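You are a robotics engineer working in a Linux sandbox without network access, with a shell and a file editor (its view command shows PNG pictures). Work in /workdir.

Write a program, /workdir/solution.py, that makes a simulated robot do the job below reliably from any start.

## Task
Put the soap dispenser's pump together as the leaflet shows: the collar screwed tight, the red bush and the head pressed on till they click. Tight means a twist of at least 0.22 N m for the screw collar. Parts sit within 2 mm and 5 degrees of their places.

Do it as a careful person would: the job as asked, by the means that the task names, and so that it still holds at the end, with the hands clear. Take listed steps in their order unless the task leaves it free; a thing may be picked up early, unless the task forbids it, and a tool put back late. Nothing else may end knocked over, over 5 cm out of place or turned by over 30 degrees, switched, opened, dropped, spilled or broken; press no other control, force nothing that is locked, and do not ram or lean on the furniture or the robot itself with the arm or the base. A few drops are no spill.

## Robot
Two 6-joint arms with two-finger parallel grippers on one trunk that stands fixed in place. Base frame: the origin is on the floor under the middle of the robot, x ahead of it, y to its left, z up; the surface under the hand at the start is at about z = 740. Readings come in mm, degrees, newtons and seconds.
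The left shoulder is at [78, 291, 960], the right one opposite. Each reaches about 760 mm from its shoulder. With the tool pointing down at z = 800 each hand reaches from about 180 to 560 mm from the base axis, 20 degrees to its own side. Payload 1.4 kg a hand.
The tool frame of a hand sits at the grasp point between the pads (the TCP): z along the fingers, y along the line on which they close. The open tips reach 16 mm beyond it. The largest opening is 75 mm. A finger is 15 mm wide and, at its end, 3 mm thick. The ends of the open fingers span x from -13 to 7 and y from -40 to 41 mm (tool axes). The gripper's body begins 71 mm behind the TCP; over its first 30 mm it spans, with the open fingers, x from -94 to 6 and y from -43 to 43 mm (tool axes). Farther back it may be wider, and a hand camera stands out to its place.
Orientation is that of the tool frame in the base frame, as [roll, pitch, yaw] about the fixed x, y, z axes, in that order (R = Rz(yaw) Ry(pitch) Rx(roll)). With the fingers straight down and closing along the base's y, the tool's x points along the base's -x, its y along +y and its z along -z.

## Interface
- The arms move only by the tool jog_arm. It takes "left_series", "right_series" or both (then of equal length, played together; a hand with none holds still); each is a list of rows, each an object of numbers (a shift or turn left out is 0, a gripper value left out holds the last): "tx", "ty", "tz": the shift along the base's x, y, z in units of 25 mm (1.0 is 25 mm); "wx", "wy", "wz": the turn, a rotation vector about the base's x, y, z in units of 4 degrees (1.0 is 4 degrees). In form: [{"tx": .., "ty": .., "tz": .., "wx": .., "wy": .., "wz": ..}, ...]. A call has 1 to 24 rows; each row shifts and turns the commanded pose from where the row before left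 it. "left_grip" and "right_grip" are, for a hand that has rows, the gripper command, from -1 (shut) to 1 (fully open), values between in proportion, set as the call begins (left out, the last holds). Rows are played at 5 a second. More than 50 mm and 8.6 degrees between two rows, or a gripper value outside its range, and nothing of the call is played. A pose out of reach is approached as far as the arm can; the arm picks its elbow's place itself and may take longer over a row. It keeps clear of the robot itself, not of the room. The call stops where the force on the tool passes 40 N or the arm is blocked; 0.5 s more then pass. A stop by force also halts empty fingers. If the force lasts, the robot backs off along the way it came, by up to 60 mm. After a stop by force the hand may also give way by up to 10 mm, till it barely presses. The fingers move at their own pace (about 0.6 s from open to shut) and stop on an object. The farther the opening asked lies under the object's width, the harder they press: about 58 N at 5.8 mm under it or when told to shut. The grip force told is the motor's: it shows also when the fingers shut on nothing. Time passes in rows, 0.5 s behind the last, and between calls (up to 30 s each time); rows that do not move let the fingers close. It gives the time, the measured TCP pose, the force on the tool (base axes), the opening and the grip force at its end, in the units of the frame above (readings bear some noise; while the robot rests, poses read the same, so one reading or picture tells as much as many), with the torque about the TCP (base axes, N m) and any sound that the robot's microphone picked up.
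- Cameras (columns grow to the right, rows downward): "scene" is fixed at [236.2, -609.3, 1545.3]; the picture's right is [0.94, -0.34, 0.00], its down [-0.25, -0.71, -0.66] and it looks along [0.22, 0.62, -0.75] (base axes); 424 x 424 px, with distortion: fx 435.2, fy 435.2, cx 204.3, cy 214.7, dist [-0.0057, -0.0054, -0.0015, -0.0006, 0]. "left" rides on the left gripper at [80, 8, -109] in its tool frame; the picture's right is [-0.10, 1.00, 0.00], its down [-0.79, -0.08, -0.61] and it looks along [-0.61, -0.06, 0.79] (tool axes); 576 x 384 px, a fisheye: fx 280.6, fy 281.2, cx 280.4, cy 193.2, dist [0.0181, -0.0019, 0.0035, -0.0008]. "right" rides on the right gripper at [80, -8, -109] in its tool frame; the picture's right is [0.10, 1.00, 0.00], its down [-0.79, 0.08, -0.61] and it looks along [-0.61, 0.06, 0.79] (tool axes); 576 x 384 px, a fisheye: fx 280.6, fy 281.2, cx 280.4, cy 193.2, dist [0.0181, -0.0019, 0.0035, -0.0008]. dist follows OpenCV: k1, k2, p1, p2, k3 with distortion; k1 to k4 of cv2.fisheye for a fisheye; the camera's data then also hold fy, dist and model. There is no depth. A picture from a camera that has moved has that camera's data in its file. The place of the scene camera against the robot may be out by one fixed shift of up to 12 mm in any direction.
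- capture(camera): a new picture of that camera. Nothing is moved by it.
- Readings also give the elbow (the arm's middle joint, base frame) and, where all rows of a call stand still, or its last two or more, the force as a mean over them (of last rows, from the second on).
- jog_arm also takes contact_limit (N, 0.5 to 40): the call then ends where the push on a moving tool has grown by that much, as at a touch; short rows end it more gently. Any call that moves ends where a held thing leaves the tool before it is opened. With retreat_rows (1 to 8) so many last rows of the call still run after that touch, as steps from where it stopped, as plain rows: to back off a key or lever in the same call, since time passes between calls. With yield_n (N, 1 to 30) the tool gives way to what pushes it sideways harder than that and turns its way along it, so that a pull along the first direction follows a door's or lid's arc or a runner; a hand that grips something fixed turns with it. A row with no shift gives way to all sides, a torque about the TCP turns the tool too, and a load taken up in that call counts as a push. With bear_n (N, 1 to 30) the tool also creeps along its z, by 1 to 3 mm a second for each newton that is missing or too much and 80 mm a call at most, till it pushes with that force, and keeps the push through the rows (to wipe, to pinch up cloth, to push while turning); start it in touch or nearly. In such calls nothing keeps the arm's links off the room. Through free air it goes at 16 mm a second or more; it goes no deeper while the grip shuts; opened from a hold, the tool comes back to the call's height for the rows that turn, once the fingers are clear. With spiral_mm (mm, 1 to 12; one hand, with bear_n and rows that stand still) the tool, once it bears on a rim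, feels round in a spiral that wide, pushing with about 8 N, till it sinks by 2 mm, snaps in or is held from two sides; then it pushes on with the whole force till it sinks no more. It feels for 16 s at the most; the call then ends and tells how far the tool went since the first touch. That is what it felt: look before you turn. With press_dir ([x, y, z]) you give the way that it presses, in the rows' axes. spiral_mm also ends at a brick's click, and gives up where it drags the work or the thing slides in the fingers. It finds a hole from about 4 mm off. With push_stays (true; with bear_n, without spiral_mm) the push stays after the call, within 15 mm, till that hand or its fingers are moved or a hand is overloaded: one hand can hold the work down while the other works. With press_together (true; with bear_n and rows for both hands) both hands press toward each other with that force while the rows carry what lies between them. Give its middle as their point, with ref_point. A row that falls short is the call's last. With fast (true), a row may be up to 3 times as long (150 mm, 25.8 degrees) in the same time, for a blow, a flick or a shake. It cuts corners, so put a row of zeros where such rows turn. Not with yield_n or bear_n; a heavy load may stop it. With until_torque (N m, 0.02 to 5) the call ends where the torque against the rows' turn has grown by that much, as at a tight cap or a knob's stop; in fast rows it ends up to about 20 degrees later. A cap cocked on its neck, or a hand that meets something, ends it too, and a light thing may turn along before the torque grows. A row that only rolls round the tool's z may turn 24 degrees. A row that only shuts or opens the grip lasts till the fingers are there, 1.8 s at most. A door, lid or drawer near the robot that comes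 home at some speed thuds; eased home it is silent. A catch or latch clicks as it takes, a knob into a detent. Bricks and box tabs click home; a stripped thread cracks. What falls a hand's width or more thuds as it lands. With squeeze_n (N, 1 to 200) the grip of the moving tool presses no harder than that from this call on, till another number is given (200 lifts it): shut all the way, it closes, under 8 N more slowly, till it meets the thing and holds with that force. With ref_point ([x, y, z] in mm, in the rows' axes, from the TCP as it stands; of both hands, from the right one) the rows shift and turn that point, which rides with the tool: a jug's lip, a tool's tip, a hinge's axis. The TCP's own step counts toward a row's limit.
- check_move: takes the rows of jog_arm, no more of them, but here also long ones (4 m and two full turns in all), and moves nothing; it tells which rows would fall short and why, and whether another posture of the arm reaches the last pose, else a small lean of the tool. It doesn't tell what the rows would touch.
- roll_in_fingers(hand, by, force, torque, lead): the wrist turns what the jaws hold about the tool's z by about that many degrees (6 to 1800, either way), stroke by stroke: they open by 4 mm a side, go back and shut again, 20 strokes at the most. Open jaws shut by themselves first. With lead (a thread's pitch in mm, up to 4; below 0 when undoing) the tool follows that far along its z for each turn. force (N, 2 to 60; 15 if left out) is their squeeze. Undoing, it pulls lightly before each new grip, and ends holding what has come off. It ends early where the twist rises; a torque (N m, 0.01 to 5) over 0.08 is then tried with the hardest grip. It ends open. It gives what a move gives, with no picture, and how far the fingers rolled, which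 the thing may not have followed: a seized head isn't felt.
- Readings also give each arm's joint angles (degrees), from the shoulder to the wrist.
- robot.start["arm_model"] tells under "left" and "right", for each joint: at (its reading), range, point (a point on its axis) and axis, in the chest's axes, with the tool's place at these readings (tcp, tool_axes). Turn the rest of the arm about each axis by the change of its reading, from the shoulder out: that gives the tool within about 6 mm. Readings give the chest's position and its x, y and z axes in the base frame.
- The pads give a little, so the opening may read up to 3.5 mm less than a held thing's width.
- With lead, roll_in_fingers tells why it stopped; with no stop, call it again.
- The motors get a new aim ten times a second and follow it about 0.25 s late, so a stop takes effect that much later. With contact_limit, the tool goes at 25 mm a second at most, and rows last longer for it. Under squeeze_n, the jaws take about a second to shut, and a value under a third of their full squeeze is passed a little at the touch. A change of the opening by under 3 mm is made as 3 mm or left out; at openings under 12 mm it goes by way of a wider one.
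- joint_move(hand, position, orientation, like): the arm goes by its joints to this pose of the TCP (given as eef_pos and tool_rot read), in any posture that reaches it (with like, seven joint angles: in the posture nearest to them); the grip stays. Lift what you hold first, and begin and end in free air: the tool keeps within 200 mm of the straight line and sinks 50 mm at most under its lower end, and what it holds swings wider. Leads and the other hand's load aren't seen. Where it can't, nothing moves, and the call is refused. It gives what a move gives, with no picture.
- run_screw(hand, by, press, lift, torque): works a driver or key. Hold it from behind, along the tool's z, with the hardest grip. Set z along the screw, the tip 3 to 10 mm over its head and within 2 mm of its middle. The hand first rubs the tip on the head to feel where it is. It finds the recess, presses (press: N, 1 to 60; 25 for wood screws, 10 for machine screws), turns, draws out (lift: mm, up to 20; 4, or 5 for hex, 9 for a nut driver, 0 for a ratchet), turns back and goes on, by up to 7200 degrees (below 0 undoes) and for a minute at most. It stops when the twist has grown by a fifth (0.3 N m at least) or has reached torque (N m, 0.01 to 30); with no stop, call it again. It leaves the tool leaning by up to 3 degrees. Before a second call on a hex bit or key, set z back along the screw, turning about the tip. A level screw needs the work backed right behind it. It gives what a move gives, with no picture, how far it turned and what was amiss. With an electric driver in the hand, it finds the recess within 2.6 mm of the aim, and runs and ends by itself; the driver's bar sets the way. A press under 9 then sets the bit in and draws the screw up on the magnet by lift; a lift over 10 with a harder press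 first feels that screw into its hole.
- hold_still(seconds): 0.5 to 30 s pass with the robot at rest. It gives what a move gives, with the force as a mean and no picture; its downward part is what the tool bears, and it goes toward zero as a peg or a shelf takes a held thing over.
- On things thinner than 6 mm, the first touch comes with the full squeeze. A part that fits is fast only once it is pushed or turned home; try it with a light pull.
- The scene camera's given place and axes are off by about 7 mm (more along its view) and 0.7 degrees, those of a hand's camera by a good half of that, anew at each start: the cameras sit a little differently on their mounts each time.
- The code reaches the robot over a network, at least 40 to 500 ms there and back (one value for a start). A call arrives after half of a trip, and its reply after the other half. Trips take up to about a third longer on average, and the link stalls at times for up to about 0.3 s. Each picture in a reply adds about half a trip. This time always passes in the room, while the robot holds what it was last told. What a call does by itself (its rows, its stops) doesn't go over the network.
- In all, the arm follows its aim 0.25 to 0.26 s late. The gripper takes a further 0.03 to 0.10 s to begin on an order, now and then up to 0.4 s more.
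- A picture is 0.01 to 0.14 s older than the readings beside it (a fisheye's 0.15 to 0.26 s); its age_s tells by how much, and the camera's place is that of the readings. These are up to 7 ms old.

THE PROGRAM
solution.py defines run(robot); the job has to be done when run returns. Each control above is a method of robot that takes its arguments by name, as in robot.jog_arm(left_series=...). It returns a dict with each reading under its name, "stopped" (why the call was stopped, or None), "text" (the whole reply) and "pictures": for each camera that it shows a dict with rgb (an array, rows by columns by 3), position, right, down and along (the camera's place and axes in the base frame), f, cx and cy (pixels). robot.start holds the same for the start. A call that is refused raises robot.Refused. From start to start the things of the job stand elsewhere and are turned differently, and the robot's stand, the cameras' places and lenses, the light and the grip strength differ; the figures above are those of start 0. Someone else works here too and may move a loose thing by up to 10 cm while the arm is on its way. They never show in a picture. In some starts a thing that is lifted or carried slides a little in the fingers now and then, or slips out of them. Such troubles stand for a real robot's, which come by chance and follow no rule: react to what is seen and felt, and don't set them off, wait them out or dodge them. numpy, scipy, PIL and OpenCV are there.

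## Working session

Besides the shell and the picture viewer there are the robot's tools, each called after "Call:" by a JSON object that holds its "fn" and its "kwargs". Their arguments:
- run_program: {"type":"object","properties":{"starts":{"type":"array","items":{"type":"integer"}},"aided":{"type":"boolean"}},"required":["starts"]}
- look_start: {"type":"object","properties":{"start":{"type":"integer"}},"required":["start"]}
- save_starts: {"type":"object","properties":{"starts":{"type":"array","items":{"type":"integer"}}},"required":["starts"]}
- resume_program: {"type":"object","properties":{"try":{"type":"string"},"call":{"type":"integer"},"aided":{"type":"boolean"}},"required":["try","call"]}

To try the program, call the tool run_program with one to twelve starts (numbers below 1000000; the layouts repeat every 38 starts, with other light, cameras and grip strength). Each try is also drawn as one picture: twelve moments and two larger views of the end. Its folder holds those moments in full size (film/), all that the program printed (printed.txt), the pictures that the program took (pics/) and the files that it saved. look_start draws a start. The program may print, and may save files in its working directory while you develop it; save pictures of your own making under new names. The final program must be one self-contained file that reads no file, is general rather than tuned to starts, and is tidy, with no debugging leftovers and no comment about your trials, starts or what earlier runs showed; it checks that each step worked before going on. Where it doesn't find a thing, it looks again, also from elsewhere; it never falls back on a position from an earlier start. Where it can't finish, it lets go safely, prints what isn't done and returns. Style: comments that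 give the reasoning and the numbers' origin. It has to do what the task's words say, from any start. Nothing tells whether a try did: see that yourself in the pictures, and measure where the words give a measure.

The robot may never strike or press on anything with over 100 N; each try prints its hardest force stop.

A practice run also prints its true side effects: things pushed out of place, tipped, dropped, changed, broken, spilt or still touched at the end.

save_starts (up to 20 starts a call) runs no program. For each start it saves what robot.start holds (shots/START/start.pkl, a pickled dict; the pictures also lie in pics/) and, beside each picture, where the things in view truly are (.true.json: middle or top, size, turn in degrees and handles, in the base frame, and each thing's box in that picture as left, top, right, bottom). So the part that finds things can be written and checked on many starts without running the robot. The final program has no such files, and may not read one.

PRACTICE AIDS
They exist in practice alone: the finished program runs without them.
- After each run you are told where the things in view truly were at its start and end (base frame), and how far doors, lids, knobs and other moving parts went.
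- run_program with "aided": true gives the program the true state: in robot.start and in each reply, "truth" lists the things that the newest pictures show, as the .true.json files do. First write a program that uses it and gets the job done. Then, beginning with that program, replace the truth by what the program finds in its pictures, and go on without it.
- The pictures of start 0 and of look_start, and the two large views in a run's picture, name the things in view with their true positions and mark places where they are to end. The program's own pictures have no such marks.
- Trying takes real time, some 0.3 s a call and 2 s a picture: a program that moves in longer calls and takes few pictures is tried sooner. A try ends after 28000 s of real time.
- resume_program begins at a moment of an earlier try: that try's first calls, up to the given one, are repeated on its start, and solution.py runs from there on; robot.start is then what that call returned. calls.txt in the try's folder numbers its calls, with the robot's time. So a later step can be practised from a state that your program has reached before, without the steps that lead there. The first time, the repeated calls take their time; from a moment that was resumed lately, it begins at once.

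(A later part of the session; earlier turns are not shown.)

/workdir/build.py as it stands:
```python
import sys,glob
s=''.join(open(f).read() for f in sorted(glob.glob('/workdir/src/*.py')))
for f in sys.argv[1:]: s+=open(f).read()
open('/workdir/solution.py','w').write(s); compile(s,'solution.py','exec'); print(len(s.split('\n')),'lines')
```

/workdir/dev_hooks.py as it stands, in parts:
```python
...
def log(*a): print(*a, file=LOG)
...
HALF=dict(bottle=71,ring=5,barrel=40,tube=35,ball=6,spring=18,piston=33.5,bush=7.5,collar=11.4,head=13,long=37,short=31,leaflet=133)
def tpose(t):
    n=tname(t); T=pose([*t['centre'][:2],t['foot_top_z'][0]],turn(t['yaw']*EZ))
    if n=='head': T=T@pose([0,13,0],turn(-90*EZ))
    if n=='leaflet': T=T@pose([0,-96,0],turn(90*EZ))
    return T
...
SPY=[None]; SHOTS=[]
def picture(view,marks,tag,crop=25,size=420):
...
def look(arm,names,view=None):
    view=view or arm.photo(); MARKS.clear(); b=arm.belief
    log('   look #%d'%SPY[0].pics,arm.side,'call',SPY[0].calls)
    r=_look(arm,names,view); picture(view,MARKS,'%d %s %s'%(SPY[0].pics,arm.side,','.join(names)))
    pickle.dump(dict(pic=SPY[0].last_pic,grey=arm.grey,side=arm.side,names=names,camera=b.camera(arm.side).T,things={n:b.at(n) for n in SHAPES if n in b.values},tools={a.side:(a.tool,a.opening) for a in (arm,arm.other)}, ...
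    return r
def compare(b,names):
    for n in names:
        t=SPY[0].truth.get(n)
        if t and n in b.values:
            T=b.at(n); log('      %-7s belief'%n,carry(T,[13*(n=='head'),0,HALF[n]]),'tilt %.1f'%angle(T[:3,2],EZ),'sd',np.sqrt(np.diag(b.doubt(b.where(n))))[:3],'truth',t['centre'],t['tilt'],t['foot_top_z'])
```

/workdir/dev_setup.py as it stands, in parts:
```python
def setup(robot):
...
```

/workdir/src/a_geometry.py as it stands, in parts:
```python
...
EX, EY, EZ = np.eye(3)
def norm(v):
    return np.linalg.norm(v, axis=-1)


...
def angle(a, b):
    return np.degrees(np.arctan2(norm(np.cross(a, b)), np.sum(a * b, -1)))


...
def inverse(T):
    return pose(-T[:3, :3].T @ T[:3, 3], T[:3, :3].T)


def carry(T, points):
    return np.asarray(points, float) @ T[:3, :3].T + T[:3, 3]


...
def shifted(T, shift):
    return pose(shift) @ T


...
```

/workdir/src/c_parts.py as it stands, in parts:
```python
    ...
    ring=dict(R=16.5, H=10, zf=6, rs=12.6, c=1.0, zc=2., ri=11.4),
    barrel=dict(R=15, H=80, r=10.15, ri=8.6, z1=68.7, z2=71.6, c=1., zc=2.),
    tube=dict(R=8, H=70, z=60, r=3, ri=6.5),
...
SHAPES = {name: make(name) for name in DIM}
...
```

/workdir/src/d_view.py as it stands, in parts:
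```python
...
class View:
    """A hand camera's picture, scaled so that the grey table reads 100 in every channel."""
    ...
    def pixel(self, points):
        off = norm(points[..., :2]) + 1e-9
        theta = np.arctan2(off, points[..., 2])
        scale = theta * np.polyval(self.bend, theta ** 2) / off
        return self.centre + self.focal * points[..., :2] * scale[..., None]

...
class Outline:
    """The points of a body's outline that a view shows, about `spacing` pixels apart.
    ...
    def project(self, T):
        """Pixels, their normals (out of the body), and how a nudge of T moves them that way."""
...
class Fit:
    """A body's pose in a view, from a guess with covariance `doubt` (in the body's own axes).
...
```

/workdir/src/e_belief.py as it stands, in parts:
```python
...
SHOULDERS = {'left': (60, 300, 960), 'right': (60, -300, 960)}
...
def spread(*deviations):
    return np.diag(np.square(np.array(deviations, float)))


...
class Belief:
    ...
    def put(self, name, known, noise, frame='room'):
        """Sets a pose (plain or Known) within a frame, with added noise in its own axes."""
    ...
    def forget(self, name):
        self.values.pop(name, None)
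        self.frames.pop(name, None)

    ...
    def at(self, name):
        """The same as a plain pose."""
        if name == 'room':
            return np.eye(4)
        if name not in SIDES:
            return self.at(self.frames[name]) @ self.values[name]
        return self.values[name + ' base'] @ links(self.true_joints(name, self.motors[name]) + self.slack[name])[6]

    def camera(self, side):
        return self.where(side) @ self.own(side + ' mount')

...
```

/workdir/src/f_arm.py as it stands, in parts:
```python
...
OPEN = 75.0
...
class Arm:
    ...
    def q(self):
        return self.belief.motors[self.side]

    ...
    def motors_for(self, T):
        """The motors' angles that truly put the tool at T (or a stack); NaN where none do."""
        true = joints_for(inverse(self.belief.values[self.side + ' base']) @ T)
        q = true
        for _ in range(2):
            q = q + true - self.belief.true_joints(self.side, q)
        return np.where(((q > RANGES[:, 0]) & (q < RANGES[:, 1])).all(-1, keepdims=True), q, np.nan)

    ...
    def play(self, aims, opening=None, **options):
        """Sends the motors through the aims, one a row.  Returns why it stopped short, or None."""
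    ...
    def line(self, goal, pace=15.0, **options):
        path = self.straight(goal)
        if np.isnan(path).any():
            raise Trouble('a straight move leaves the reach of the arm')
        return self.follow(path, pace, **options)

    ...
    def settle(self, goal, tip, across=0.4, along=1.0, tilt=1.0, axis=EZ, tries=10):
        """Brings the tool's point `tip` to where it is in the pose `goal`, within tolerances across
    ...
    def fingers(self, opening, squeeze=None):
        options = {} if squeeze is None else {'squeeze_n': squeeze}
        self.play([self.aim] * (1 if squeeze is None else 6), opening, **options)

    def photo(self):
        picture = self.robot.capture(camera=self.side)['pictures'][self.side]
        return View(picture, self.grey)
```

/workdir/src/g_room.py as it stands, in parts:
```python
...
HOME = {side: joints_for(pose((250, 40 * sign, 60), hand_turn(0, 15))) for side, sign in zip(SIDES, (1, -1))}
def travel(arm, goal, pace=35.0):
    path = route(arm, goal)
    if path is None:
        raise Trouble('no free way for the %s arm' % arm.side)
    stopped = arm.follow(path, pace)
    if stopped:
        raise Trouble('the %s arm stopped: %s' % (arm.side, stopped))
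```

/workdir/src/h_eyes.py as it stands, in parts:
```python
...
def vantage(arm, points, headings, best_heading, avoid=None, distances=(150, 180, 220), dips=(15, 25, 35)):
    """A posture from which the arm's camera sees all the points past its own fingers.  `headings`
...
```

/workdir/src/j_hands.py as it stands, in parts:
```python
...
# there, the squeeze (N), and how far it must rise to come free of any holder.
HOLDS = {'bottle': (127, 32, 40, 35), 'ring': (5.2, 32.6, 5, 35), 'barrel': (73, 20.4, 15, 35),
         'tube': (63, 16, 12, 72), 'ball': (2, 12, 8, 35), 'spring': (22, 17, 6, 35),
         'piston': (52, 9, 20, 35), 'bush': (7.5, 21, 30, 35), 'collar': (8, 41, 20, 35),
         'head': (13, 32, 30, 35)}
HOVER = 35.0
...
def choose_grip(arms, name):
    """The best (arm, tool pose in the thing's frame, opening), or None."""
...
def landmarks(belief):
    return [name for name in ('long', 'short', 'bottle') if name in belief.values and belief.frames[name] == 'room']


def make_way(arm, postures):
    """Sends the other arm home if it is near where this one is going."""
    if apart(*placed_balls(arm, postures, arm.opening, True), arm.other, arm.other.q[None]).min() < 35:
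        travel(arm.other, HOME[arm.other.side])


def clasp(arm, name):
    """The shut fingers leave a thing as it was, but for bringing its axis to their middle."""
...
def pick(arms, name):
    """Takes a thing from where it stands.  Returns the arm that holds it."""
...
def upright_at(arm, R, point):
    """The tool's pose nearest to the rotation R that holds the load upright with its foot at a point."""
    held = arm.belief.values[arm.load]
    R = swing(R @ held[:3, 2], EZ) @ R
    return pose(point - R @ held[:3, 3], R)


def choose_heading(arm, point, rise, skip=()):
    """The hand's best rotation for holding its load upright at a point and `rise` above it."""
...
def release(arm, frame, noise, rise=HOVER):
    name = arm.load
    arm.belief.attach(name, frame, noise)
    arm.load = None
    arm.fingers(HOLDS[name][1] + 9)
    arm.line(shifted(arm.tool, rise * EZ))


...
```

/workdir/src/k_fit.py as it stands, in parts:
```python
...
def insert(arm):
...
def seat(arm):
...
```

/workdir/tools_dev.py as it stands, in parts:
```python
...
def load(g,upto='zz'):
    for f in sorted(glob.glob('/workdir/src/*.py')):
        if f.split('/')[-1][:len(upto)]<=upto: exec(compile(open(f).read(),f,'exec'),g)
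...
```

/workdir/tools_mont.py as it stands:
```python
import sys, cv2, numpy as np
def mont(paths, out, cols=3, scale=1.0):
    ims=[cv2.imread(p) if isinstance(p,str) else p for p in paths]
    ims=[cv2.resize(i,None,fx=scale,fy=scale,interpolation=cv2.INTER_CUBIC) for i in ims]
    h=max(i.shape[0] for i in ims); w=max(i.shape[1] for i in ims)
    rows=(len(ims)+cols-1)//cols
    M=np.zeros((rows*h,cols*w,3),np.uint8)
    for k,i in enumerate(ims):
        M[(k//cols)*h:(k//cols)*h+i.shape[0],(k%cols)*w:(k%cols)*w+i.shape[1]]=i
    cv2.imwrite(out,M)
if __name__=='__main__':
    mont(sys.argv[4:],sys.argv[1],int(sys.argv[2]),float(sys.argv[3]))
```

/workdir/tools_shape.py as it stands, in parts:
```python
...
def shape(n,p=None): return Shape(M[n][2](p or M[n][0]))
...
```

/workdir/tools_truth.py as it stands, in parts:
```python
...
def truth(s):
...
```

```bash
cd /workdir; sed -n '/^pick bottle/,$p' runs/013_start4/log.txt; cat > ovm.py <<'E'
import sys,glob
from tools_mont import mont
d=sorted(glob.glob('/workdir/runs/%s*/ov'%sys.argv[1]))[-1]; a,b=int(sys.argv[2]),int(sys.argv[3])
fs=[f for f in sorted(glob.glob(d+'/*.jpg')) if a<=int(f[-7:-4])<=b]
mont(fs,'/workdir/tmp/m.png',int(sys.argv[4]) if len(sys.argv)>4 else 4,float(sys.argv[5]) if len(sys.argv)>5 else .8)
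E
python3 ovm.py 013 7 20
```

```text
pick bottle right opening 46 pitch 30
   look #7 right call 18
      fit bottle 386 share 0.69 surprise 2.0 [ 2.13  0.29  1.33 -0.42 -0.21  0.06]
      fit long 0 share 0.00 surprise inf [0. 0. 0. 0. 0. 0.]
      fit short 387 share 0.79 surprise 2.1 [ 0.53 -0.39 -0.57  0.   -0.16  0.14]
   look #8 right call 20
      fit bottle 464 share 0.65 surprise 0.8 [ 0.32 -0.1   0.06  0.03 -0.14  0.02]
      fit long 0 share 0.00 surprise inf [0. 0. 0. 0. 0. 0.]
      fit short 431 share 0.79 surprise 1.2 [ 0.16 -0.14 -0.26 -0.04 -0.08  0.04]
   look #9 right call 22
      fit bottle 465 share 0.65 surprise 0.8 [ 0.11  0.13 -0.11 -0.02  0.1   0.01]
   at grip True [ 0.56  0.44  0.41  0.04  0.53 -0.65]
   shut 32.4 35.9
   look #10 right call 28
      fit bottle 464 share 0.63 surprise 0.5 [-0.47 -0.17  0.19  0.01  0.23  0.26]
   in hand [-1.76  2.33 -0.67  0.64  0.56  0.86] 32.4
   force [ 2.4  1.7 -1.3] [-0.27 -0.16 -0.41 -0.65  0.01 -0.19]
   look #11 right call 30
      fit bottle 464 share 0.66 surprise 1.0 [-0.09 -0.07 -0.01 -0.06  0.08 -3.43]
      fit long 62 share 0.71 surprise 1.1 [-0.71 -0.43 -0.69 -0.13  0.03  0.15]
      fit short 162 share 0.75 surprise 1.9 [-0.09 -0.09  1.26  0.14  0.12 -0.12]
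   down [311.52 -10.5  740.94] [ 0.1 -0.9  4.5]
   look #12 right call 37
      fit bottle 294 share 0.74 surprise 3.4 [-0.87  1.32  1.32 -0.38 -0.3  -0.07]
      bottle  belief [309.36 -13.12 811.04] tilt 0.1 sd [0.82 0.69 0.1 ] truth [310.0, -13.0, 811.0] 0 [740.0, 882.0]
pick ring right opening 46.6 pitch 20
   look #13 right call 39
      fit ring 190 share 0.80 surprise 2.9 [ 1.03 -0.42 -0.87  0.16  0.26 -0.01]
      fit long 0 share 0.00 surprise inf [0. 0. 0. 0. 0. 0.]
      fit short 0 share 0.00 surprise inf [0. 0. 0. 0. 0. 0.]
      fit bottle 0 share 0.00 surprise inf [0. 0. 0. 0. 0. 0.]
   look #14 right call 41
      fit ring 216 share 0.80 surprise 1.6 [ 0.21 -0.57  0.09 -0.21  0.   -0.03]
      fit long 0 share 0.00 surprise inf [0. 0. 0. 0. 0. 0.]
      fit short 0 share 0.00 surprise inf [0. 0. 0. 0. 0. 0.]
      fit bottle 0 share 0.00 surprise inf [0. 0. 0. 0. 0. 0.]
   look #15 right call 43
      fit ring 225 share 0.80 surprise 0.8 [ 0.06 -0.   -0.15  0.06  0.13  0.  ]
   at grip True [-0.51 -0.01 -0.25  0.05  0.46 -1.37]
   shut 17.6 5.2
Traceback (most recent call last):
  File "solution.py", line 1417, in run
    try: f(robot)
         ~^^^^^^^
  File "solution.py", line 1426, in run
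    arm=pick(arms,n); insert(arm); seat(arm); compare(b,[n,'bottle'])
  File "solution.py", line 1188, in pick
    raise Trouble('the fingers did not close on the ' + name)
<run_path>.Trouble: the fingers did not close on the ring

time 46.47847104072571 calls 47 cpu 7.742311808
```

View /workdir/tmp/m.png

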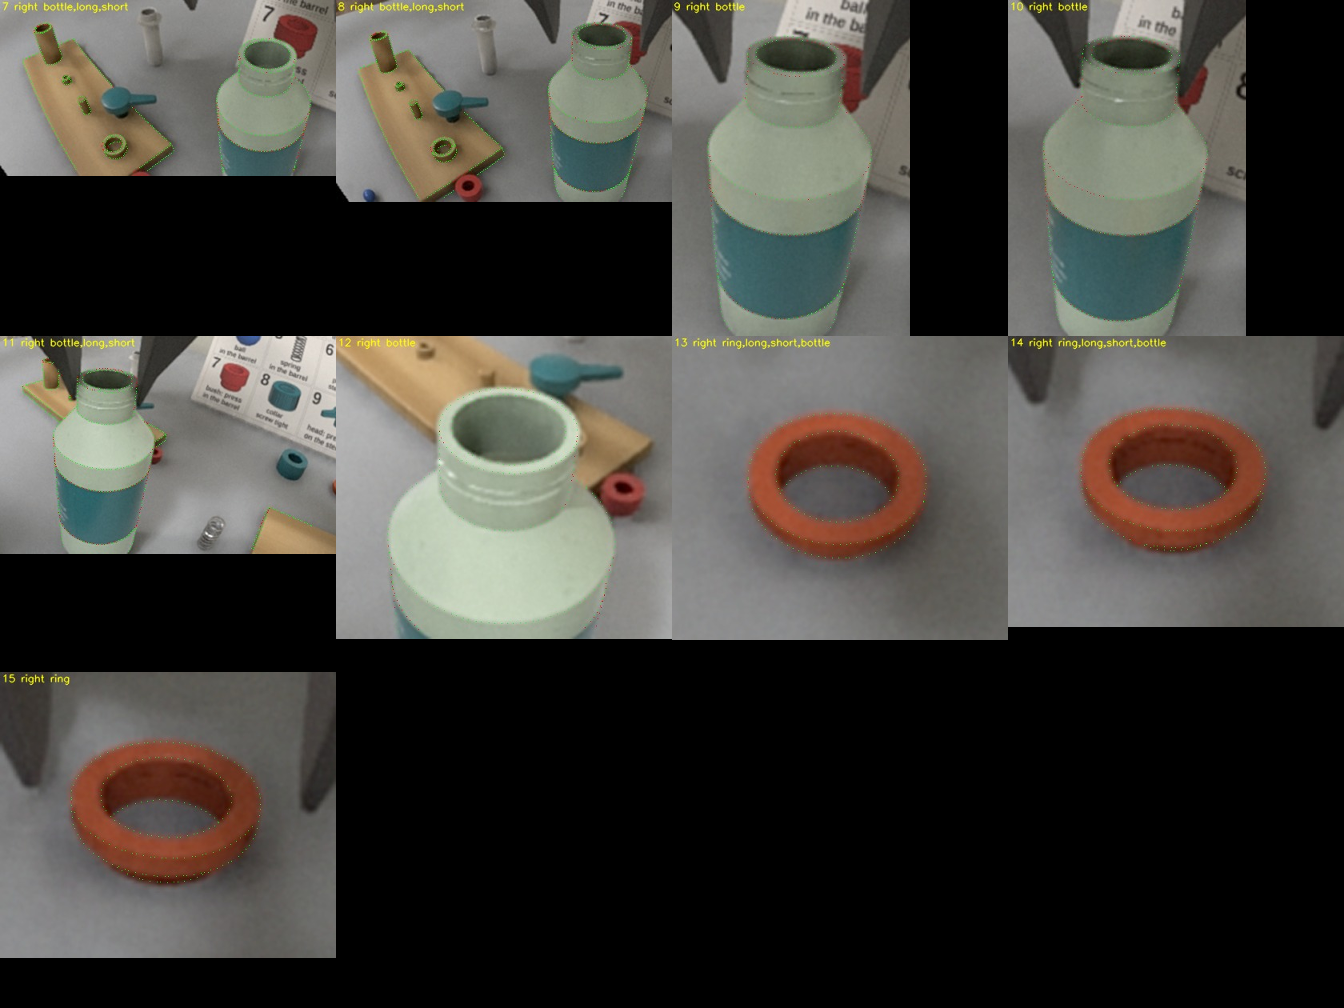

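```bash
cd /workdir; cat > exp3.py <<'E'
def snap(arm,tag):
    v=arm.photo(); picture(v,[(np.array([[215,150],[345,270]]),(0,0,0),True)],'%d %s'%(SPY[0].pics,tag),crop=0); return v
@guarded
def run(robot):
    robot,b,arms=setup(robot)
    name='ring'
    arm,grip,opening=choose_grip(arms,name)
    travel(arm,arm.motors_for(shifted(b.at(name)@grip,HOVER*EZ)))
    for height in (12,0):
        look(arm,[name]); arm.line(shifted(b.at(name)@grip,height*EZ),opening=opening)
    look(arm,[name]); arm.settle(b.at(name)@grip,13*EZ,across=.7,along=.7,tilt=2.5)
    for o in (33,30,27,24,45,31.5,45,31,45,30.5):
        arm.play([arm.aim]*2,o); log('open',o,arm.opening,arm.reply[arm.side+'_grasp_force'])
        if o<45: snap(arm,'open %.1f %.1f'%(o,arm.opening))
    clasp(arm,name); arm.line(shifted(arm.tool,35*EZ)); look(arm,[name]); log(arm.opening)
    R=insert(arm); seat(arm); compare(b,[name,'bottle'])
    for n in ('barrel','tube','ball'):
        arm=pick(arms,n); insert(arm); seat(arm); compare(b,[n,'bottle'])
E
sed -i 's/^    name=.ring.$/    spot=station(b); arm=pick(arms,"bottle"); set_down(arm,spot); name="ring"/' exp3.py; python3 build.py dev_hooks.py dev_setup.py exp3.py
```

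```text
1439 lines
```

Call:
{"fn": "run_program", "kwargs": {"starts": [4], "aided": true}}

```text
start 4: the program ran to its end; ended at 140 s after 99 calls; force stops 0; side effects: pump barrel is still touched; picture: runs/014_start4/film.png
truly, at the start (base frame, mm): soap dispenser middle [516.0, -29.0, 811.0], turned 96.0 degrees; seal ring middle [569.0, -213.0, 745.0], turned 28.0 degrees; pump barrel middle [554.0, 174.0, 780.0], turned 119.0 degrees; dip tube middle [448.0, -413.0, 789.0], turned -83.0 degrees; valve ball middle [354.0, 80.0, 746.0], turned 103.0 degrees; pump spring middle [379.0, -86.0, 758.0], turned -132.0 degrees; pump piston middle [441.0, -350.0, 785.0], turned -83.0 degrees; guide bush middle [436.0, 31.0, 747.0], turned 68.0 degrees; screw collar middle [559.0, -126.0, 751.0], turned -116.0 degrees; pump head middle [478.0, 106.0, 765.0], turned 52.0 degrees; drying board middle [434.0, -286.0, 777.0], turned -83.0 degrees; drying board middle [436.0, 173.0, 771.0], turned -88.0 degrees
truly, at the end (base frame, mm): soap dispenser middle [310.0, -13.0, 811.0], turned 120.0 degrees; seal ring middle [501.0, -194.0, 745.0], turned 14.0 degrees; pump barrel middle [554.0, 174.0, 780.0], turned 119.0 degrees; dip tube middle [448.0, -413.0, 789.0], turned -83.0 degrees; pump spring middle [379.0, -86.0, 758.0], turned -132.0 degrees; pump piston middle [441.0, -350.0, 785.0], turned -83.0 degrees; guide bush middle [436.0, 31.0, 747.0], turned 68.0 degrees; screw collar middle [559.0, -126.0, 751.0], turned -116.0 degrees; pump head middle [478.0, 106.0, 765.0], turned 52.0 degrees; drying board middle [436.0, 173.0, 771.0], turned -88.0 degrees; leaflet middle [734.0, -112.0, 873.0], turned -85.0 degrees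; drying board middle [434.0, -286.0, 777.0], turned -83.0 degrees
FAILED ; seat(arm); compare(b,[n,'bottle'])
  File "solution.py", line 1188, in pick
    raise Trouble('the fingers did not close on the ' + name)
<run_path>.Trouble: the fingers did not close on the barrel
```

```bash
cd /workdir; sed -n '/bottle  belief\|look #13/,$p' runs/014_start4/log.txt | grep -v "share 0.00" | head -90; python3 ovm.py 014 16 35 5 .65
```

```text
   look #13 right call 39
      fit ring 188 share 0.82 surprise 3.7 [ 1.79  1.18 -1.06  0.15  0.26  0.11]
   look #14 right call 41
      fit ring 216 share 0.04 surprise 0.8 [-0.05 -0.36 -0.   -0.    0.02 -0.03]
   look #15 right call 43
      fit ring 227 share 0.04 surprise 0.8 [ 0.21 -0.27  0.27 -0.03 -0.03 -0.02]
open 33 32.7 0.0
open 30 29.7 0.1
open 27 26.7 0.0
open 24 23.8 0.2
open 45 44.8 0.0
open 31.5 31.6 0.0
open 45 44.8 0.0
open 31 30.8 0.1
open 45 44.8 0.1
open 30.5 30.8 0.1
   look #23 right call 67
      fit ring 205 share 0.07 surprise 2.3 [ 1.02 -0.45  1.07 -1.09 -1.87  0.18]
30.8
   look #24 left call 72
      fit ring 103 share 0.16 surprise 2.9 [-1.11  2.27 -4.01  1.14 -1.15 -0.02]
      fit bottle 274 share 0.78 surprise 1.3 [-2.02  0.29  1.29  0.17  0.33 -0.06]
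   look #25 right call 73
      fit ring 210 share 0.10 surprise 2.7 [ 0.76 -0.8   0.71 -0.16  0.45 -0.05]
      fit bottle 432 share 0.69 surprise 1.9 [-0.54  0.77  0.33  0.24  0.09 -0.02]
   look #26 left call 75
      fit ring 79 share 0.15 surprise 0.4 [-0.15  0.03  0.06 -0.31 -0.2   0.02]
      fit bottle 266 share 0.78 surprise 0.5 [-0.04 -0.07  0.08  0.    0.04 -0.03]
   look #27 right call 76
      fit ring 217 share 0.12 surprise 3.4 [-1.75  0.49 -1.77 -0.65  0.72 -0.02]
      fit bottle 449 share 0.69 surprise 2.5 [ 0.25 -0.51  0.49 -0.01 -0.01  2.4 ]
   lined up True [0.06 0.27 2.09] tilt 0.2 sd [0.76 0.58 0.71 1.05 1.47 5.36]
   dipped [-0.2  -0.31 -1.2 ] [-1.3 -0.4  0.4]
   in [0.48 1.63 0.55] [ 1.1  1.1 -0.5]
   look #28 left call 85
      fit ring 56 share 0.21 surprise 1.0 [-0.64  0.26 -0.09  0.2  -0.2   0.02]
      fit bottle 234 share 0.75 surprise 1.4 [ 0.04 -0.19  0.14  0.08 -0.1  -0.  ]
   look #29 left call 88
      fit ring 103 share 0.27 surprise 2.3 [ 0.52 -0.03 -3.14  0.25  0.03  0.  ]
      fit bottle 206 share 0.75 surprise 1.2 [-0.06 -0.12  0.07  0.13 -0.12 -0.  ]
   look #30 right call 89
      fit ring 192 share 0.23 surprise 2.4 [-0.75  0.15 -3.41  0.01  0.51  0.01]
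      fit bottle 358 share 0.68 surprise 2.5 [ 0.01  0.23 -0.92  0.25  0.04  0.03]
   seated [  0.   0. 136.] tilt 0.0
      ring    belief [309.39 -14.33 881.1 ] tilt 0.0 sd [0.69 0.71 1.5 ] truth [501.0, -194.0, 745.0] 0 [740.0, 750.0]
      bottle  belief [309.39 -14.33 811.1 ] tilt 0.0 sd [0.56 0.51 0.1 ] truth [310.0, -13.0, 811.0] 0 [740.0, 882.0]
pick barrel left opening 34.4 pitch 20
   look #31 left call 92
      fit barrel 264 share 0.71 surprise 3.3 [-0.25 -1.66  3.16 -0.83  0.53  0.09]
      fit short 24 share 0.85 surprise 1.2 [ 0.14  0.28 -0.14  0.02 -0.04  0.19]
   look #32 left call 94
      fit barrel 286 share 0.68 surprise 2.7 [ 0.01 -0.7   0.37 -0.54  0.22  0.02]
      fit short 22 share 0.85 surprise 0.3 [-0.01  0.07 -0.03 -0.01  0.01  0.03]
   look #33 left call 96
      fit barrel 301 share 0.69 surprise 4.0 [-0.46 -1.12  0.37 -0.52  0.45  0.01]
   at grip True [ 0.1   0.29 -0.74 -0.11 -0.27 -0.25]
   shut 31.1 11.0
Traceback (most recent call last):
  File "solution.py", line 1417, in run
    try: f(robot)
         ~^^^^^^^
  File "solution.py", line 1438, in run
    arm=pick(arms,n); insert(arm); seat(arm); compare(b,[n,'bottle'])
  File "solution.py", line 1188, in pick
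    raise Trouble('the fingers did not close on the ' + name)
<run_path>.Trouble: the fingers did not close on the barrel

time 83.28608179092407 calls 99 cpu 12.523916817
```

View /workdir/tmp/m.png

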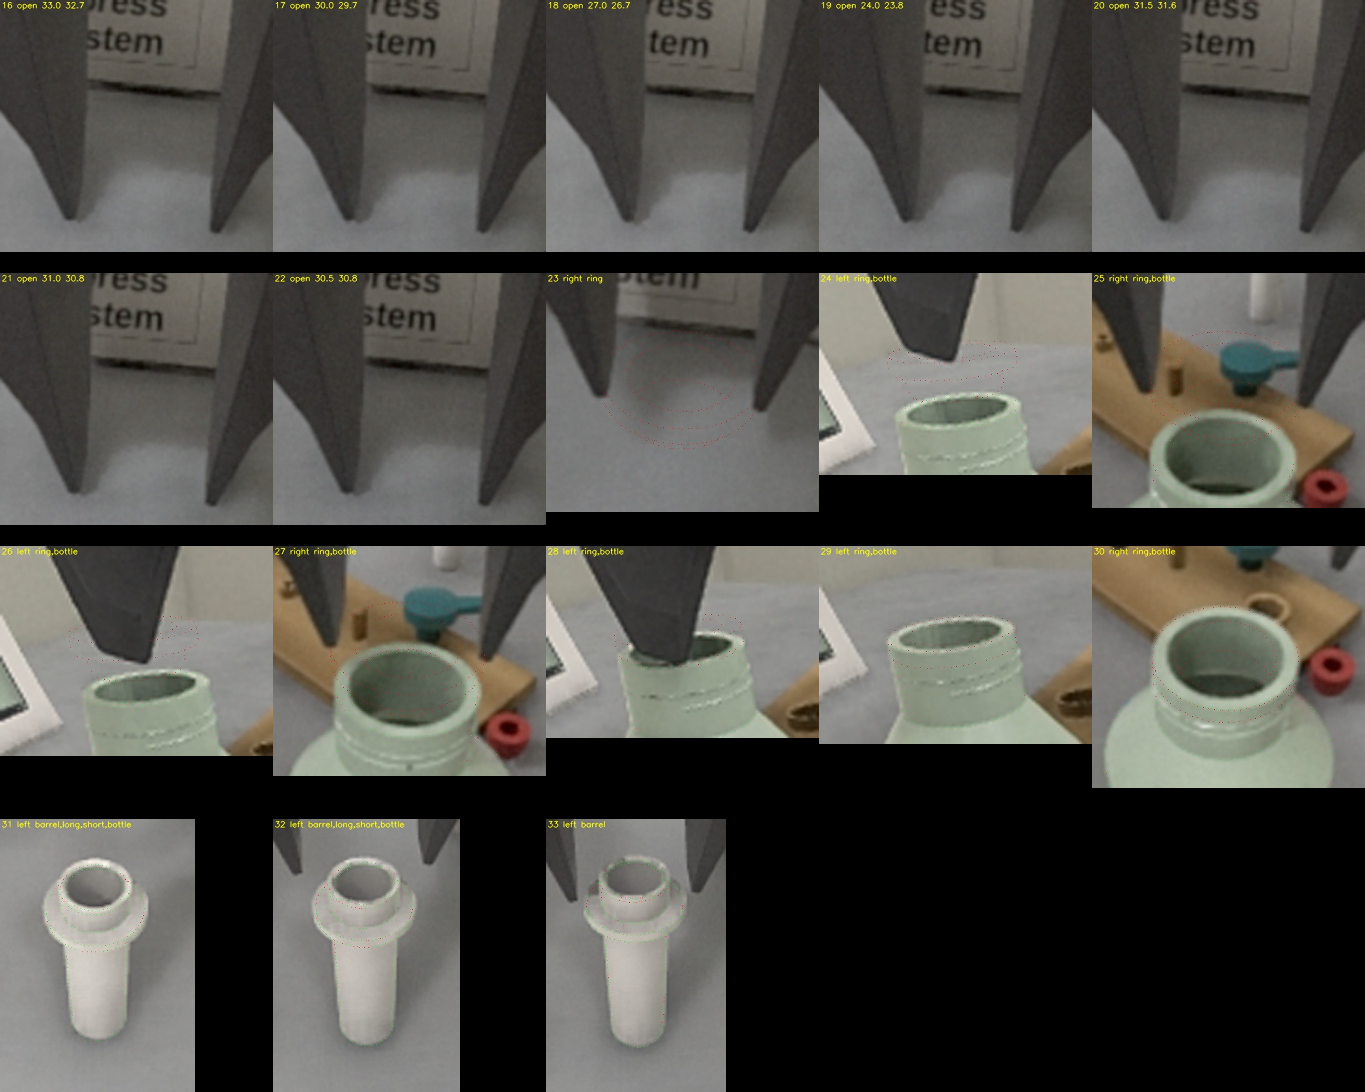

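```bash
cd /workdir; cat > zoom.py <<'E'
import sys,glob,pickle
from tools_dev import *; load(globals(),'h')
from tools_mont import mont
def zoomed(f,name,refit=True,size=640,marks=True):
    d=pickle.load(open(f,'rb')); v=View(d['pic'],d['grey']); T=inverse(d['camera'])@d['things'][name]
    o=Outline(v,SHAPES[name],T,(),3.)
    if refit:
        ft=Fit(v,SHAPES[name],T,spread(1,1,1,1,1,1)); T=ft.T; o=Outline(v,SHAPES[name],T,(),3.)
    u=o.project(T)[0]; lo=np.maximum(u.min(0)-10,0).astype(int); hi=(u.max(0)+10).astype(int)
    g=v.rgb[lo[1]:hi[1],lo[0]:hi[0],::-1]; a,b=np.percentile(g,[1,99.7]); im=(255*np.clip((g-a)/(b-a),0,1)).astype(np.uint8); z=size/max(im.shape[:2])
    im=cv2.resize(im,None,fx=z,fy=z,interpolation=cv2.INTER_CUBIC)
    if marks:
        for p in (u-lo+.5)*z-.5: cv2.circle(im,(int(round(p[0])),int(round(p[1]))),1,(0,0,255),-1)
    return np.ascontiguousarray(im[::-1,::-1])
if __name__=='__main__':
    d=sorted(glob.glob('/workdir/runs/%s*/ov'%sys.argv[1]))[-1]
    mont([zoomed(d+'/%03d.pkl'%int(k),sys.argv[2],marks=not k.startswith('0')) for k in sys.argv[3:]],'/workdir/tmp/m.png',4)
E
export OMP_NUM_THREADS=1; python3 zoom.py 014 barrel 031 31 33; cat tmp/ba2.py | head -60
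```

```text
import sys; sys.path.insert(0,'/workdir'); sys.path.insert(0,'/workdir/tmp')
from ba import *
FREE=dict(ring='zf rs c ri R',barrel='r ri z1 z2 c R',tube='z ri R',piston='z r ct',bush='z rs ri R',collar='H ri t R',head='H z r L w0 w1 a0 a1 b0 b1',bottle='z1 z2 r ri l1 l2 c R',long='L W rs rp hp rr hr rg hg',short='L W rb ra ha rg hg rh hh')
def run(D,blurs,FREE=FREE,out='tmp/ba_out.pkl'):
    free=[(n,f) for n in FREE for f in FREE[n].split()]; nf=len(free); D0={n:dict(d) for n,d in DIM.items()}
    n=nf
    for d in D:
        d.setdefault('things0',dict(d['things'])); d['ix']={}
        for k in d['things']: d['ix'][k]=n; n+=6
        for o in d['obs']: o['ix']=n; n+=6
    for blur in blurs:
        SH={k:make(k) for k in DIM}; PS={(k,f):make(k,**{f:DIM[k][f]+1e-3}) for k,f in free}
        H=np.zeros((n,n)); g=np.zeros(n); st={}
        for d in D:
            for o in d['obs']:
                v=View(o['pic'],o['grey']); B=inverse(o['C']); bodies={k:(SH[k],B@T) for k,T in d['things'].items()}; bodies['g']=(gripper(o['w']),inverse(d['M'][o['h']])); o['marks']=[]; Hc=0
                for k in d['things']:
                    T=bodies[k][1]
                    if k not in('long','short') and not v.shows(v.pixel(T[:3,3]),-40): continue
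                    ol=Outline(v,SH[k],T,[b for j,b in bodies.items() if j!=k],3.)
                    if ol.count<10: continue
                    u,nn,J=ol.project(T); off,wo=ol.edges(u,nn,7 if blur>1.9 else 4); wo=wo*np.exp(-.5*(off/blur)**2); tot=wo.sum(1); r=(wo*off).sum(1)/(tot+1e-9); W=tot/(tot+.15)/.5**2
                    o['marks'].append((k,u,r,W))
                    st.setdefault(k,[]).append((W.mean()/4,np.sqrt((W*r*r).sum()/(W.sum()+1e-9))))
                    A=[J,-J@adj(inverse(T))]; ix=[d['ix'][k]+np.arange(6),o['ix']+np.arange(6)]
                    if norm(T[:3,3])<(450 if k in('long','short','bottle') else 260):
                        eye=inverse(T)[:3,3]
                        for j,(kk,f) in enumerate(free):
                            if kk!=k: continue
                            tr=cKDTree(np.vstack([s.outline(eye)[:,:3] for s in PS[k,f]])); dd=(tr.data[tr.query(ol.rows[:,:3])[1]]-ol.rows[:,:3])*1e3; dd[norm(dd)>5]=0
                            A.append((J[:,:3]*dd).sum(1)[:,None]); ix.append([j])
                    A=np.hstack(A); ix=np.concatenate(ix); H[np.ix_(ix,ix)]+=A.T@(A*W[:,None]); g[ix]+=A.T@(W*r)
                i=o['ix']; o['info']=H[i:i+6,i:i+6].copy(); H[i:i+6,i:i+6]+=np.diag([.01]*3+[.1]*3)
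            for k,i in d['ix'].items():
                pr=1/np.array([.3,.3,.05,.02,.02,.3])**2
                if k in('barrel','head'): pr[:2]=1/.6**2; pr[3:5]=1/.5**2
                if k in('tube','piston'): pr[2:5]=1/.5**2
                H[i:i+6,i:i+6]+=np.diag(pr); g[i:i+6]-=pr*gap(d['things0'][k],d['things'][k])
        for j,(k,f) in enumerate(free): H[j,j]+=.5
        dx=np.linalg.solve(H,g)
        for j,(k,f) in enumerate(free): DIM[k][f]+=dx[j]
        for d in D:
            for k,i in d['ix'].items(): d['things'][k]=nudge(d['things'][k],dx[i:i+6])
            for o in d['obs']: o['C']=nudge(o['C'],dx[o['ix']:o['ix']+6])
        print(blur,{k:np.mean(v,0).round(2).tolist() for k,v in st.items()},flush=True)
        pickle.dump((D,DIM),open(out,'wb'))
    for k in FREE: print(k,{f:round(float(DIM[k][f]),2) for f in FREE[k].split()})
if __name__=='__main__':
    D=[pickle.load(open(f'tmp/prep_{p}.pkl','rb')) for p in ('006_start4','009_start4','009_start8','009_start16')]
    for d in D: d['obs']=[o for o in d['obs'] if len(o['ok'])>=2 and o['tag']!='grip']
    run(D,[3,3,2,2,1.5,1,1,.7])
```

View /workdir/tmp/m.png

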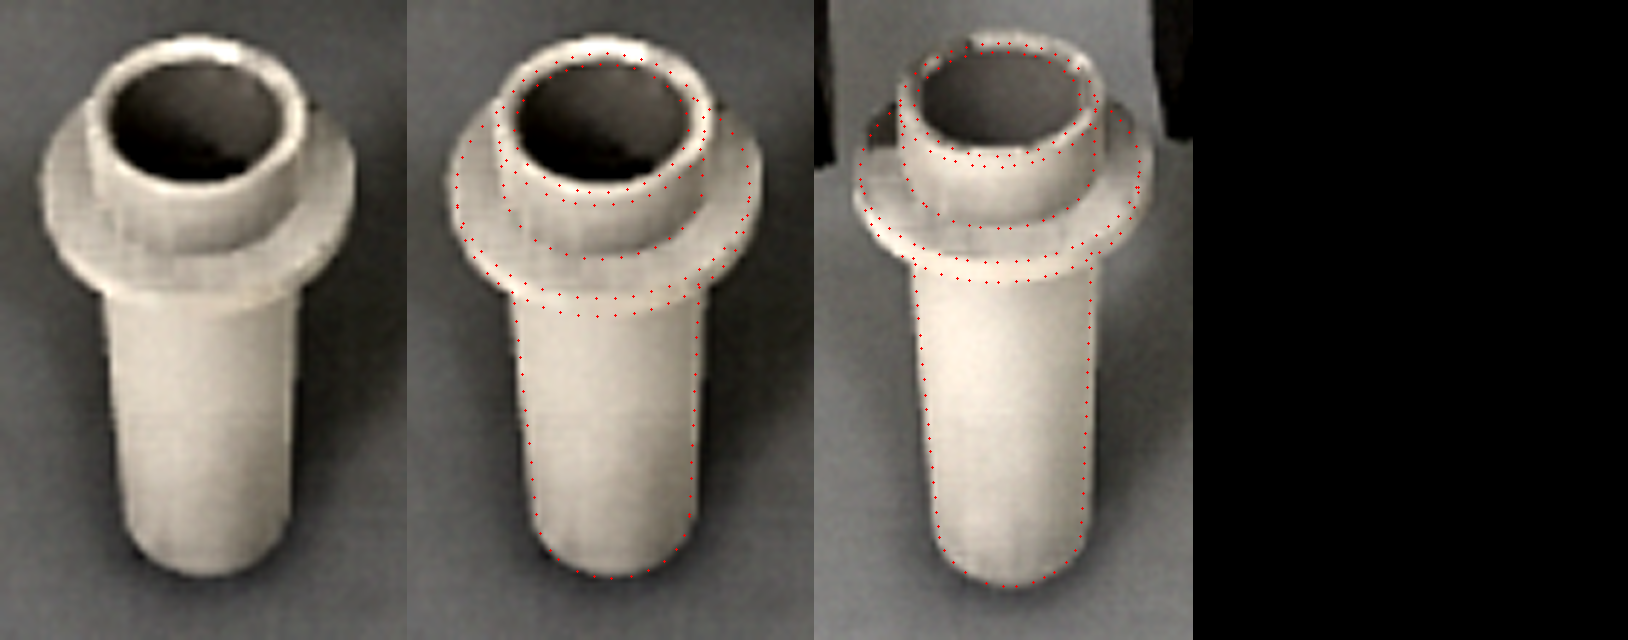

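```bash
cd /workdir; python3 - <<'E'
import re
s=open('src/c_parts.py').read()
s=s.replace("barrel=dict(R=15, H=80, r=10.15, ri=8.6, z1=68.7, z2=71.6, c=1., zc=2.)","barrel=dict(R=16, H=80, r=10.9, ri=9, z1=69, z2=72, c=1., zc=2.)")
open('src/c_parts.py','w').write(s)
s=open('src/j_hands.py').read()
s=s.replace("'barrel': (73, 20.4, 15, 35)","'barrel': (74, 22, 15, 35)")
open('src/j_hands.py','w').write(s)
E
cat > exp4.py <<'E'
def resync(b,n):
    t=SPY[0].truth[n]
    if norm(carry(b.at(n),[13*(n=='head'),0,HALF[n]])-t['centre'])>8: log('MOVED',n); b.put(n,tpose(t),spread(.6,.6,.1,.1,.1,.5)); return True
def lax_pick(arms,name):
    b=arms[0].belief
    for attempt in range(3):
        arm,grip,opening=choose_grip(arms,name); _,width,squeeze,rise=HOLDS[name]
        log('pick',name,arm.side,opening,'pitch %.0f'%angle(-grip[:3,2],EZ))
        about=[n for n in [name]+landmarks(b) if n!='spring']
        above=arm.motors_for(shifted(b.at(name)@grip,HOVER*EZ)); make_way(arm,above[None]); travel(arm,above)
        for height in (12,0,None):
            look(arm,about)
            if resync(b,name): break
            if height is not None: arm.line(shifted(b.at(name)@grip,height*EZ),opening=opening)
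        else: break
        arm.line(shifted(arm.tool,30*EZ))
    arm.settle(b.at(name)@grip,13*EZ,across=.8,along=.6,tilt=2.5)
    if name=='ring':
        for o in (33,30,27,24,45,31.5,45,30.5):
            arm.play([arm.aim]*2,o); log('open',o,arm.opening,arm.reply[arm.side+'_grasp_force'])
            if o<45: look(arm,[name]) if o>32 else keep(arm,name)
    else:
        arm.fingers(0,4); log('   shut 4',arm.opening,arm.reply[arm.side+'_grasp_force'])
        arm.fingers(0,squeeze); log('   shut',arm.opening,arm.reply[arm.side+'_grasp_force'])
    clasp(arm,name); arm.line(shifted(arm.tool,rise*EZ)); look(arm,[name] if name!='spring' else []); log(arm.opening)
    return arm
def keep(arm,name):
    v=arm.photo(); look(arm,[],v); b=arm.belief
    picture(v,[(v.pixel(carry(inverse(b.camera(arm.side).T)@b.at(name),[[-15,-15,0],[15,15,0],[15,-15,HALF[name]*2],[-15,15,HALF[name]*2]])),(0,0,0),True)],'%d %s'%(SPY[0].pics,name),crop=15)
@guarded
def run(robot):
    robot,b,arms=setup(robot)
    for name in ('ring','barrel','bush','collar','head','spring','ball','piston','tube'):
      try:
        home=b.at(name); arm=lax_pick(arms,name); home=shifted(b.at(name),-HOLDS[name][3]*EZ); hometool=arm.tool
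        foot=np.array([350,0,950.-HOLDS[name][0]]); R=choose_heading(arm,foot,10,[name]); q=arm.motors_for(upright_at(arm,R,foot))
        make_way(arm,q[None]); travel(arm,q); log('show',name)
        helper=arm.other; helper.fingers(OPEN); own=np.degrees(np.arctan2(-SHOULDERS[helper.side][1],290))
        for dips,hd in (((0,),0),((-20,),10),((35,),-10)):
            qq=vantage(helper,[foot,foot+2*HALF[name]*EZ],own+np.arange(-30,31,15),own+hd,None,(100,115,130,150),dips)
            if qq is None: log('no vantage',dips); continue
            travel(helper,qq); look(helper,[name]) if name!='spring' else keep(helper,name)
        look(arm,[name]) if name!='spring' else keep(arm,name)
        travel(helper,HOME[helper.side])
        travel(arm,arm.motors_for(hometool)); arm.line(shifted(hometool,-(HOLDS[name][3]-1)*EZ),8,free=False); release(arm,'room',spread(1,1,1,1,1,1))
      except Trouble as e:
        log('TROUBLE',e)
        for a in arms:
            if a.load: b.forget(a.load); a.load=None; a.fingers(OPEN)
E
python3 build.py dev_hooks.py dev_setup.py exp4.py
```

```text
1470 lines
```

Call:
{"fn": "run_program", "kwargs": {"starts": [4,8], "aided": true}}

```text
start 4: the program ran to its end; ended at 373 s after 211 calls; force stops 0; side effects: none; picture: runs/015_start4/film.png
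truly, at the start (base frame, mm): soap dispenser middle [516.0, -29.0, 811.0], turned 96.0 degrees; seal ring middle [569.0, -213.0, 745.0], turned 28.0 degrees; pump barrel middle [554.0, 174.0, 780.0], turned 119.0 degrees; dip tube middle [448.0, -413.0, 789.0], turned -83.0 degrees; valve ball middle [354.0, 80.0, 746.0], turned 103.0 degrees; pump spring middle [379.0, -86.0, 758.0], turned -132.0 degrees; pump piston middle [441.0, -350.0, 785.0], turned -83.0 degrees; guide bush middle [436.0, 31.0, 747.0], turned 68.0 degrees; screw collar middle [559.0, -126.0, 751.0], turned -116.0 degrees; pump head middle [478.0, 106.0, 765.0], turned 52.0 degrees; drying board middle [434.0, -286.0, 777.0], turned -83.0 degrees; drying board middle [436.0, 173.0, 771.0], turned -88.0 degrees
truly, at the end (base frame, mm): soap dispenser middle [516.0, -29.0, 811.0], turned 96.0 degrees; seal ring middle [563.0, -214.0, 745.0], turned 17.0 degrees; pump barrel middle [347.0, 1.0, 780.0], turned 94.0 degrees; dip tube middle [350.0, -1.0, 795.0], turned -24.0 degrees; valve ball middle [350.0, 78.0, 746.0], turned 107.0 degrees; pump spring middle [375.0, -89.0, 758.0], turned -133.0 degrees; pump piston middle [441.0, -350.0, 785.0], turned -83.0 degrees; guide bush middle [436.0, 29.0, 747.0], turned 69.0 degrees; screw collar middle [559.0, -126.0, 751.0], turned -116.0 degrees; pump head middle [476.0, 107.0, 765.0], turned 53.0 degrees; drying board middle [436.0, 173.0, 771.0], turned -88.0 degrees; drying board middle [433.0, -286.0, 777.0], turned -84.0 degrees; leaflet middle [734.0, -112.0, 873.0], turned -85.0 degrees

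start 8: the program ran to its end; ended at 336 s after 214 calls; force stops 0; side effects: pump board a was pushed out of place; picture: runs/015_start8/film.png
truly, at the start (base frame, mm): soap dispenser middle [549.0, 10.0, 811.0], turned 177.0 degrees; seal ring middle [552.0, -155.0, 745.0], turned -140.0 degrees; pump barrel middle [445.0, 340.0, 780.0], turned 176.0 degrees; dip tube middle [455.0, -298.0, 789.0], turned -90.0 degrees; valve ball middle [382.0, 198.0, 746.0], turned 35.0 degrees; pump spring middle [390.0, -325.0, 758.0], turned 102.0 degrees; pump piston middle [455.0, -234.0, 785.0], turned -90.0 degrees; guide bush middle [431.0, 37.0, 747.0], turned 168.0 degrees; screw collar middle [368.0, 25.0, 751.0], turned -78.0 degrees; pump head middle [545.0, 217.0, 753.0], turned -34.0 degrees; drying board middle [474.0, 196.0, 771.0], turned -92.0 degrees; drying board middle [455.0, -170.0, 777.0], turned -90.0 degrees
truly, at the end (base frame, mm): soap dispenser middle [549.0, 10.0, 811.0], turned 177.0 degrees; seal ring middle [546.0, -153.0, 745.0], turned -145.0 degrees; pump barrel middle [441.0, 86.0, 765.0], turned -170.0 degrees; dip tube middle [349.0, -1.0, 775.0], turned -42.0 degrees; valve ball middle [383.0, 203.0, 746.0], turned -10.0 degrees; pump spring middle [392.0, -324.0, 758.0], turned 102.0 degrees; pump piston middle [302.0, 25.0, 747.0], turned -127.0 degrees; guide bush middle [390.0, 3.0, 747.0], turned 93.0 degrees; screw collar middle [366.0, 25.0, 751.0], turned -79.0 degrees; pump head middle [546.0, 219.0, 753.0], turned -33.0 degrees; drying board middle [476.0, 126.0, 771.0], turned -94.0 degrees; drying board middle [455.0, -171.0, 777.0], turned -90.0 degrees; leaflet middle [721.0, 5.0,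 873.0], turned -87.0 degrees
```

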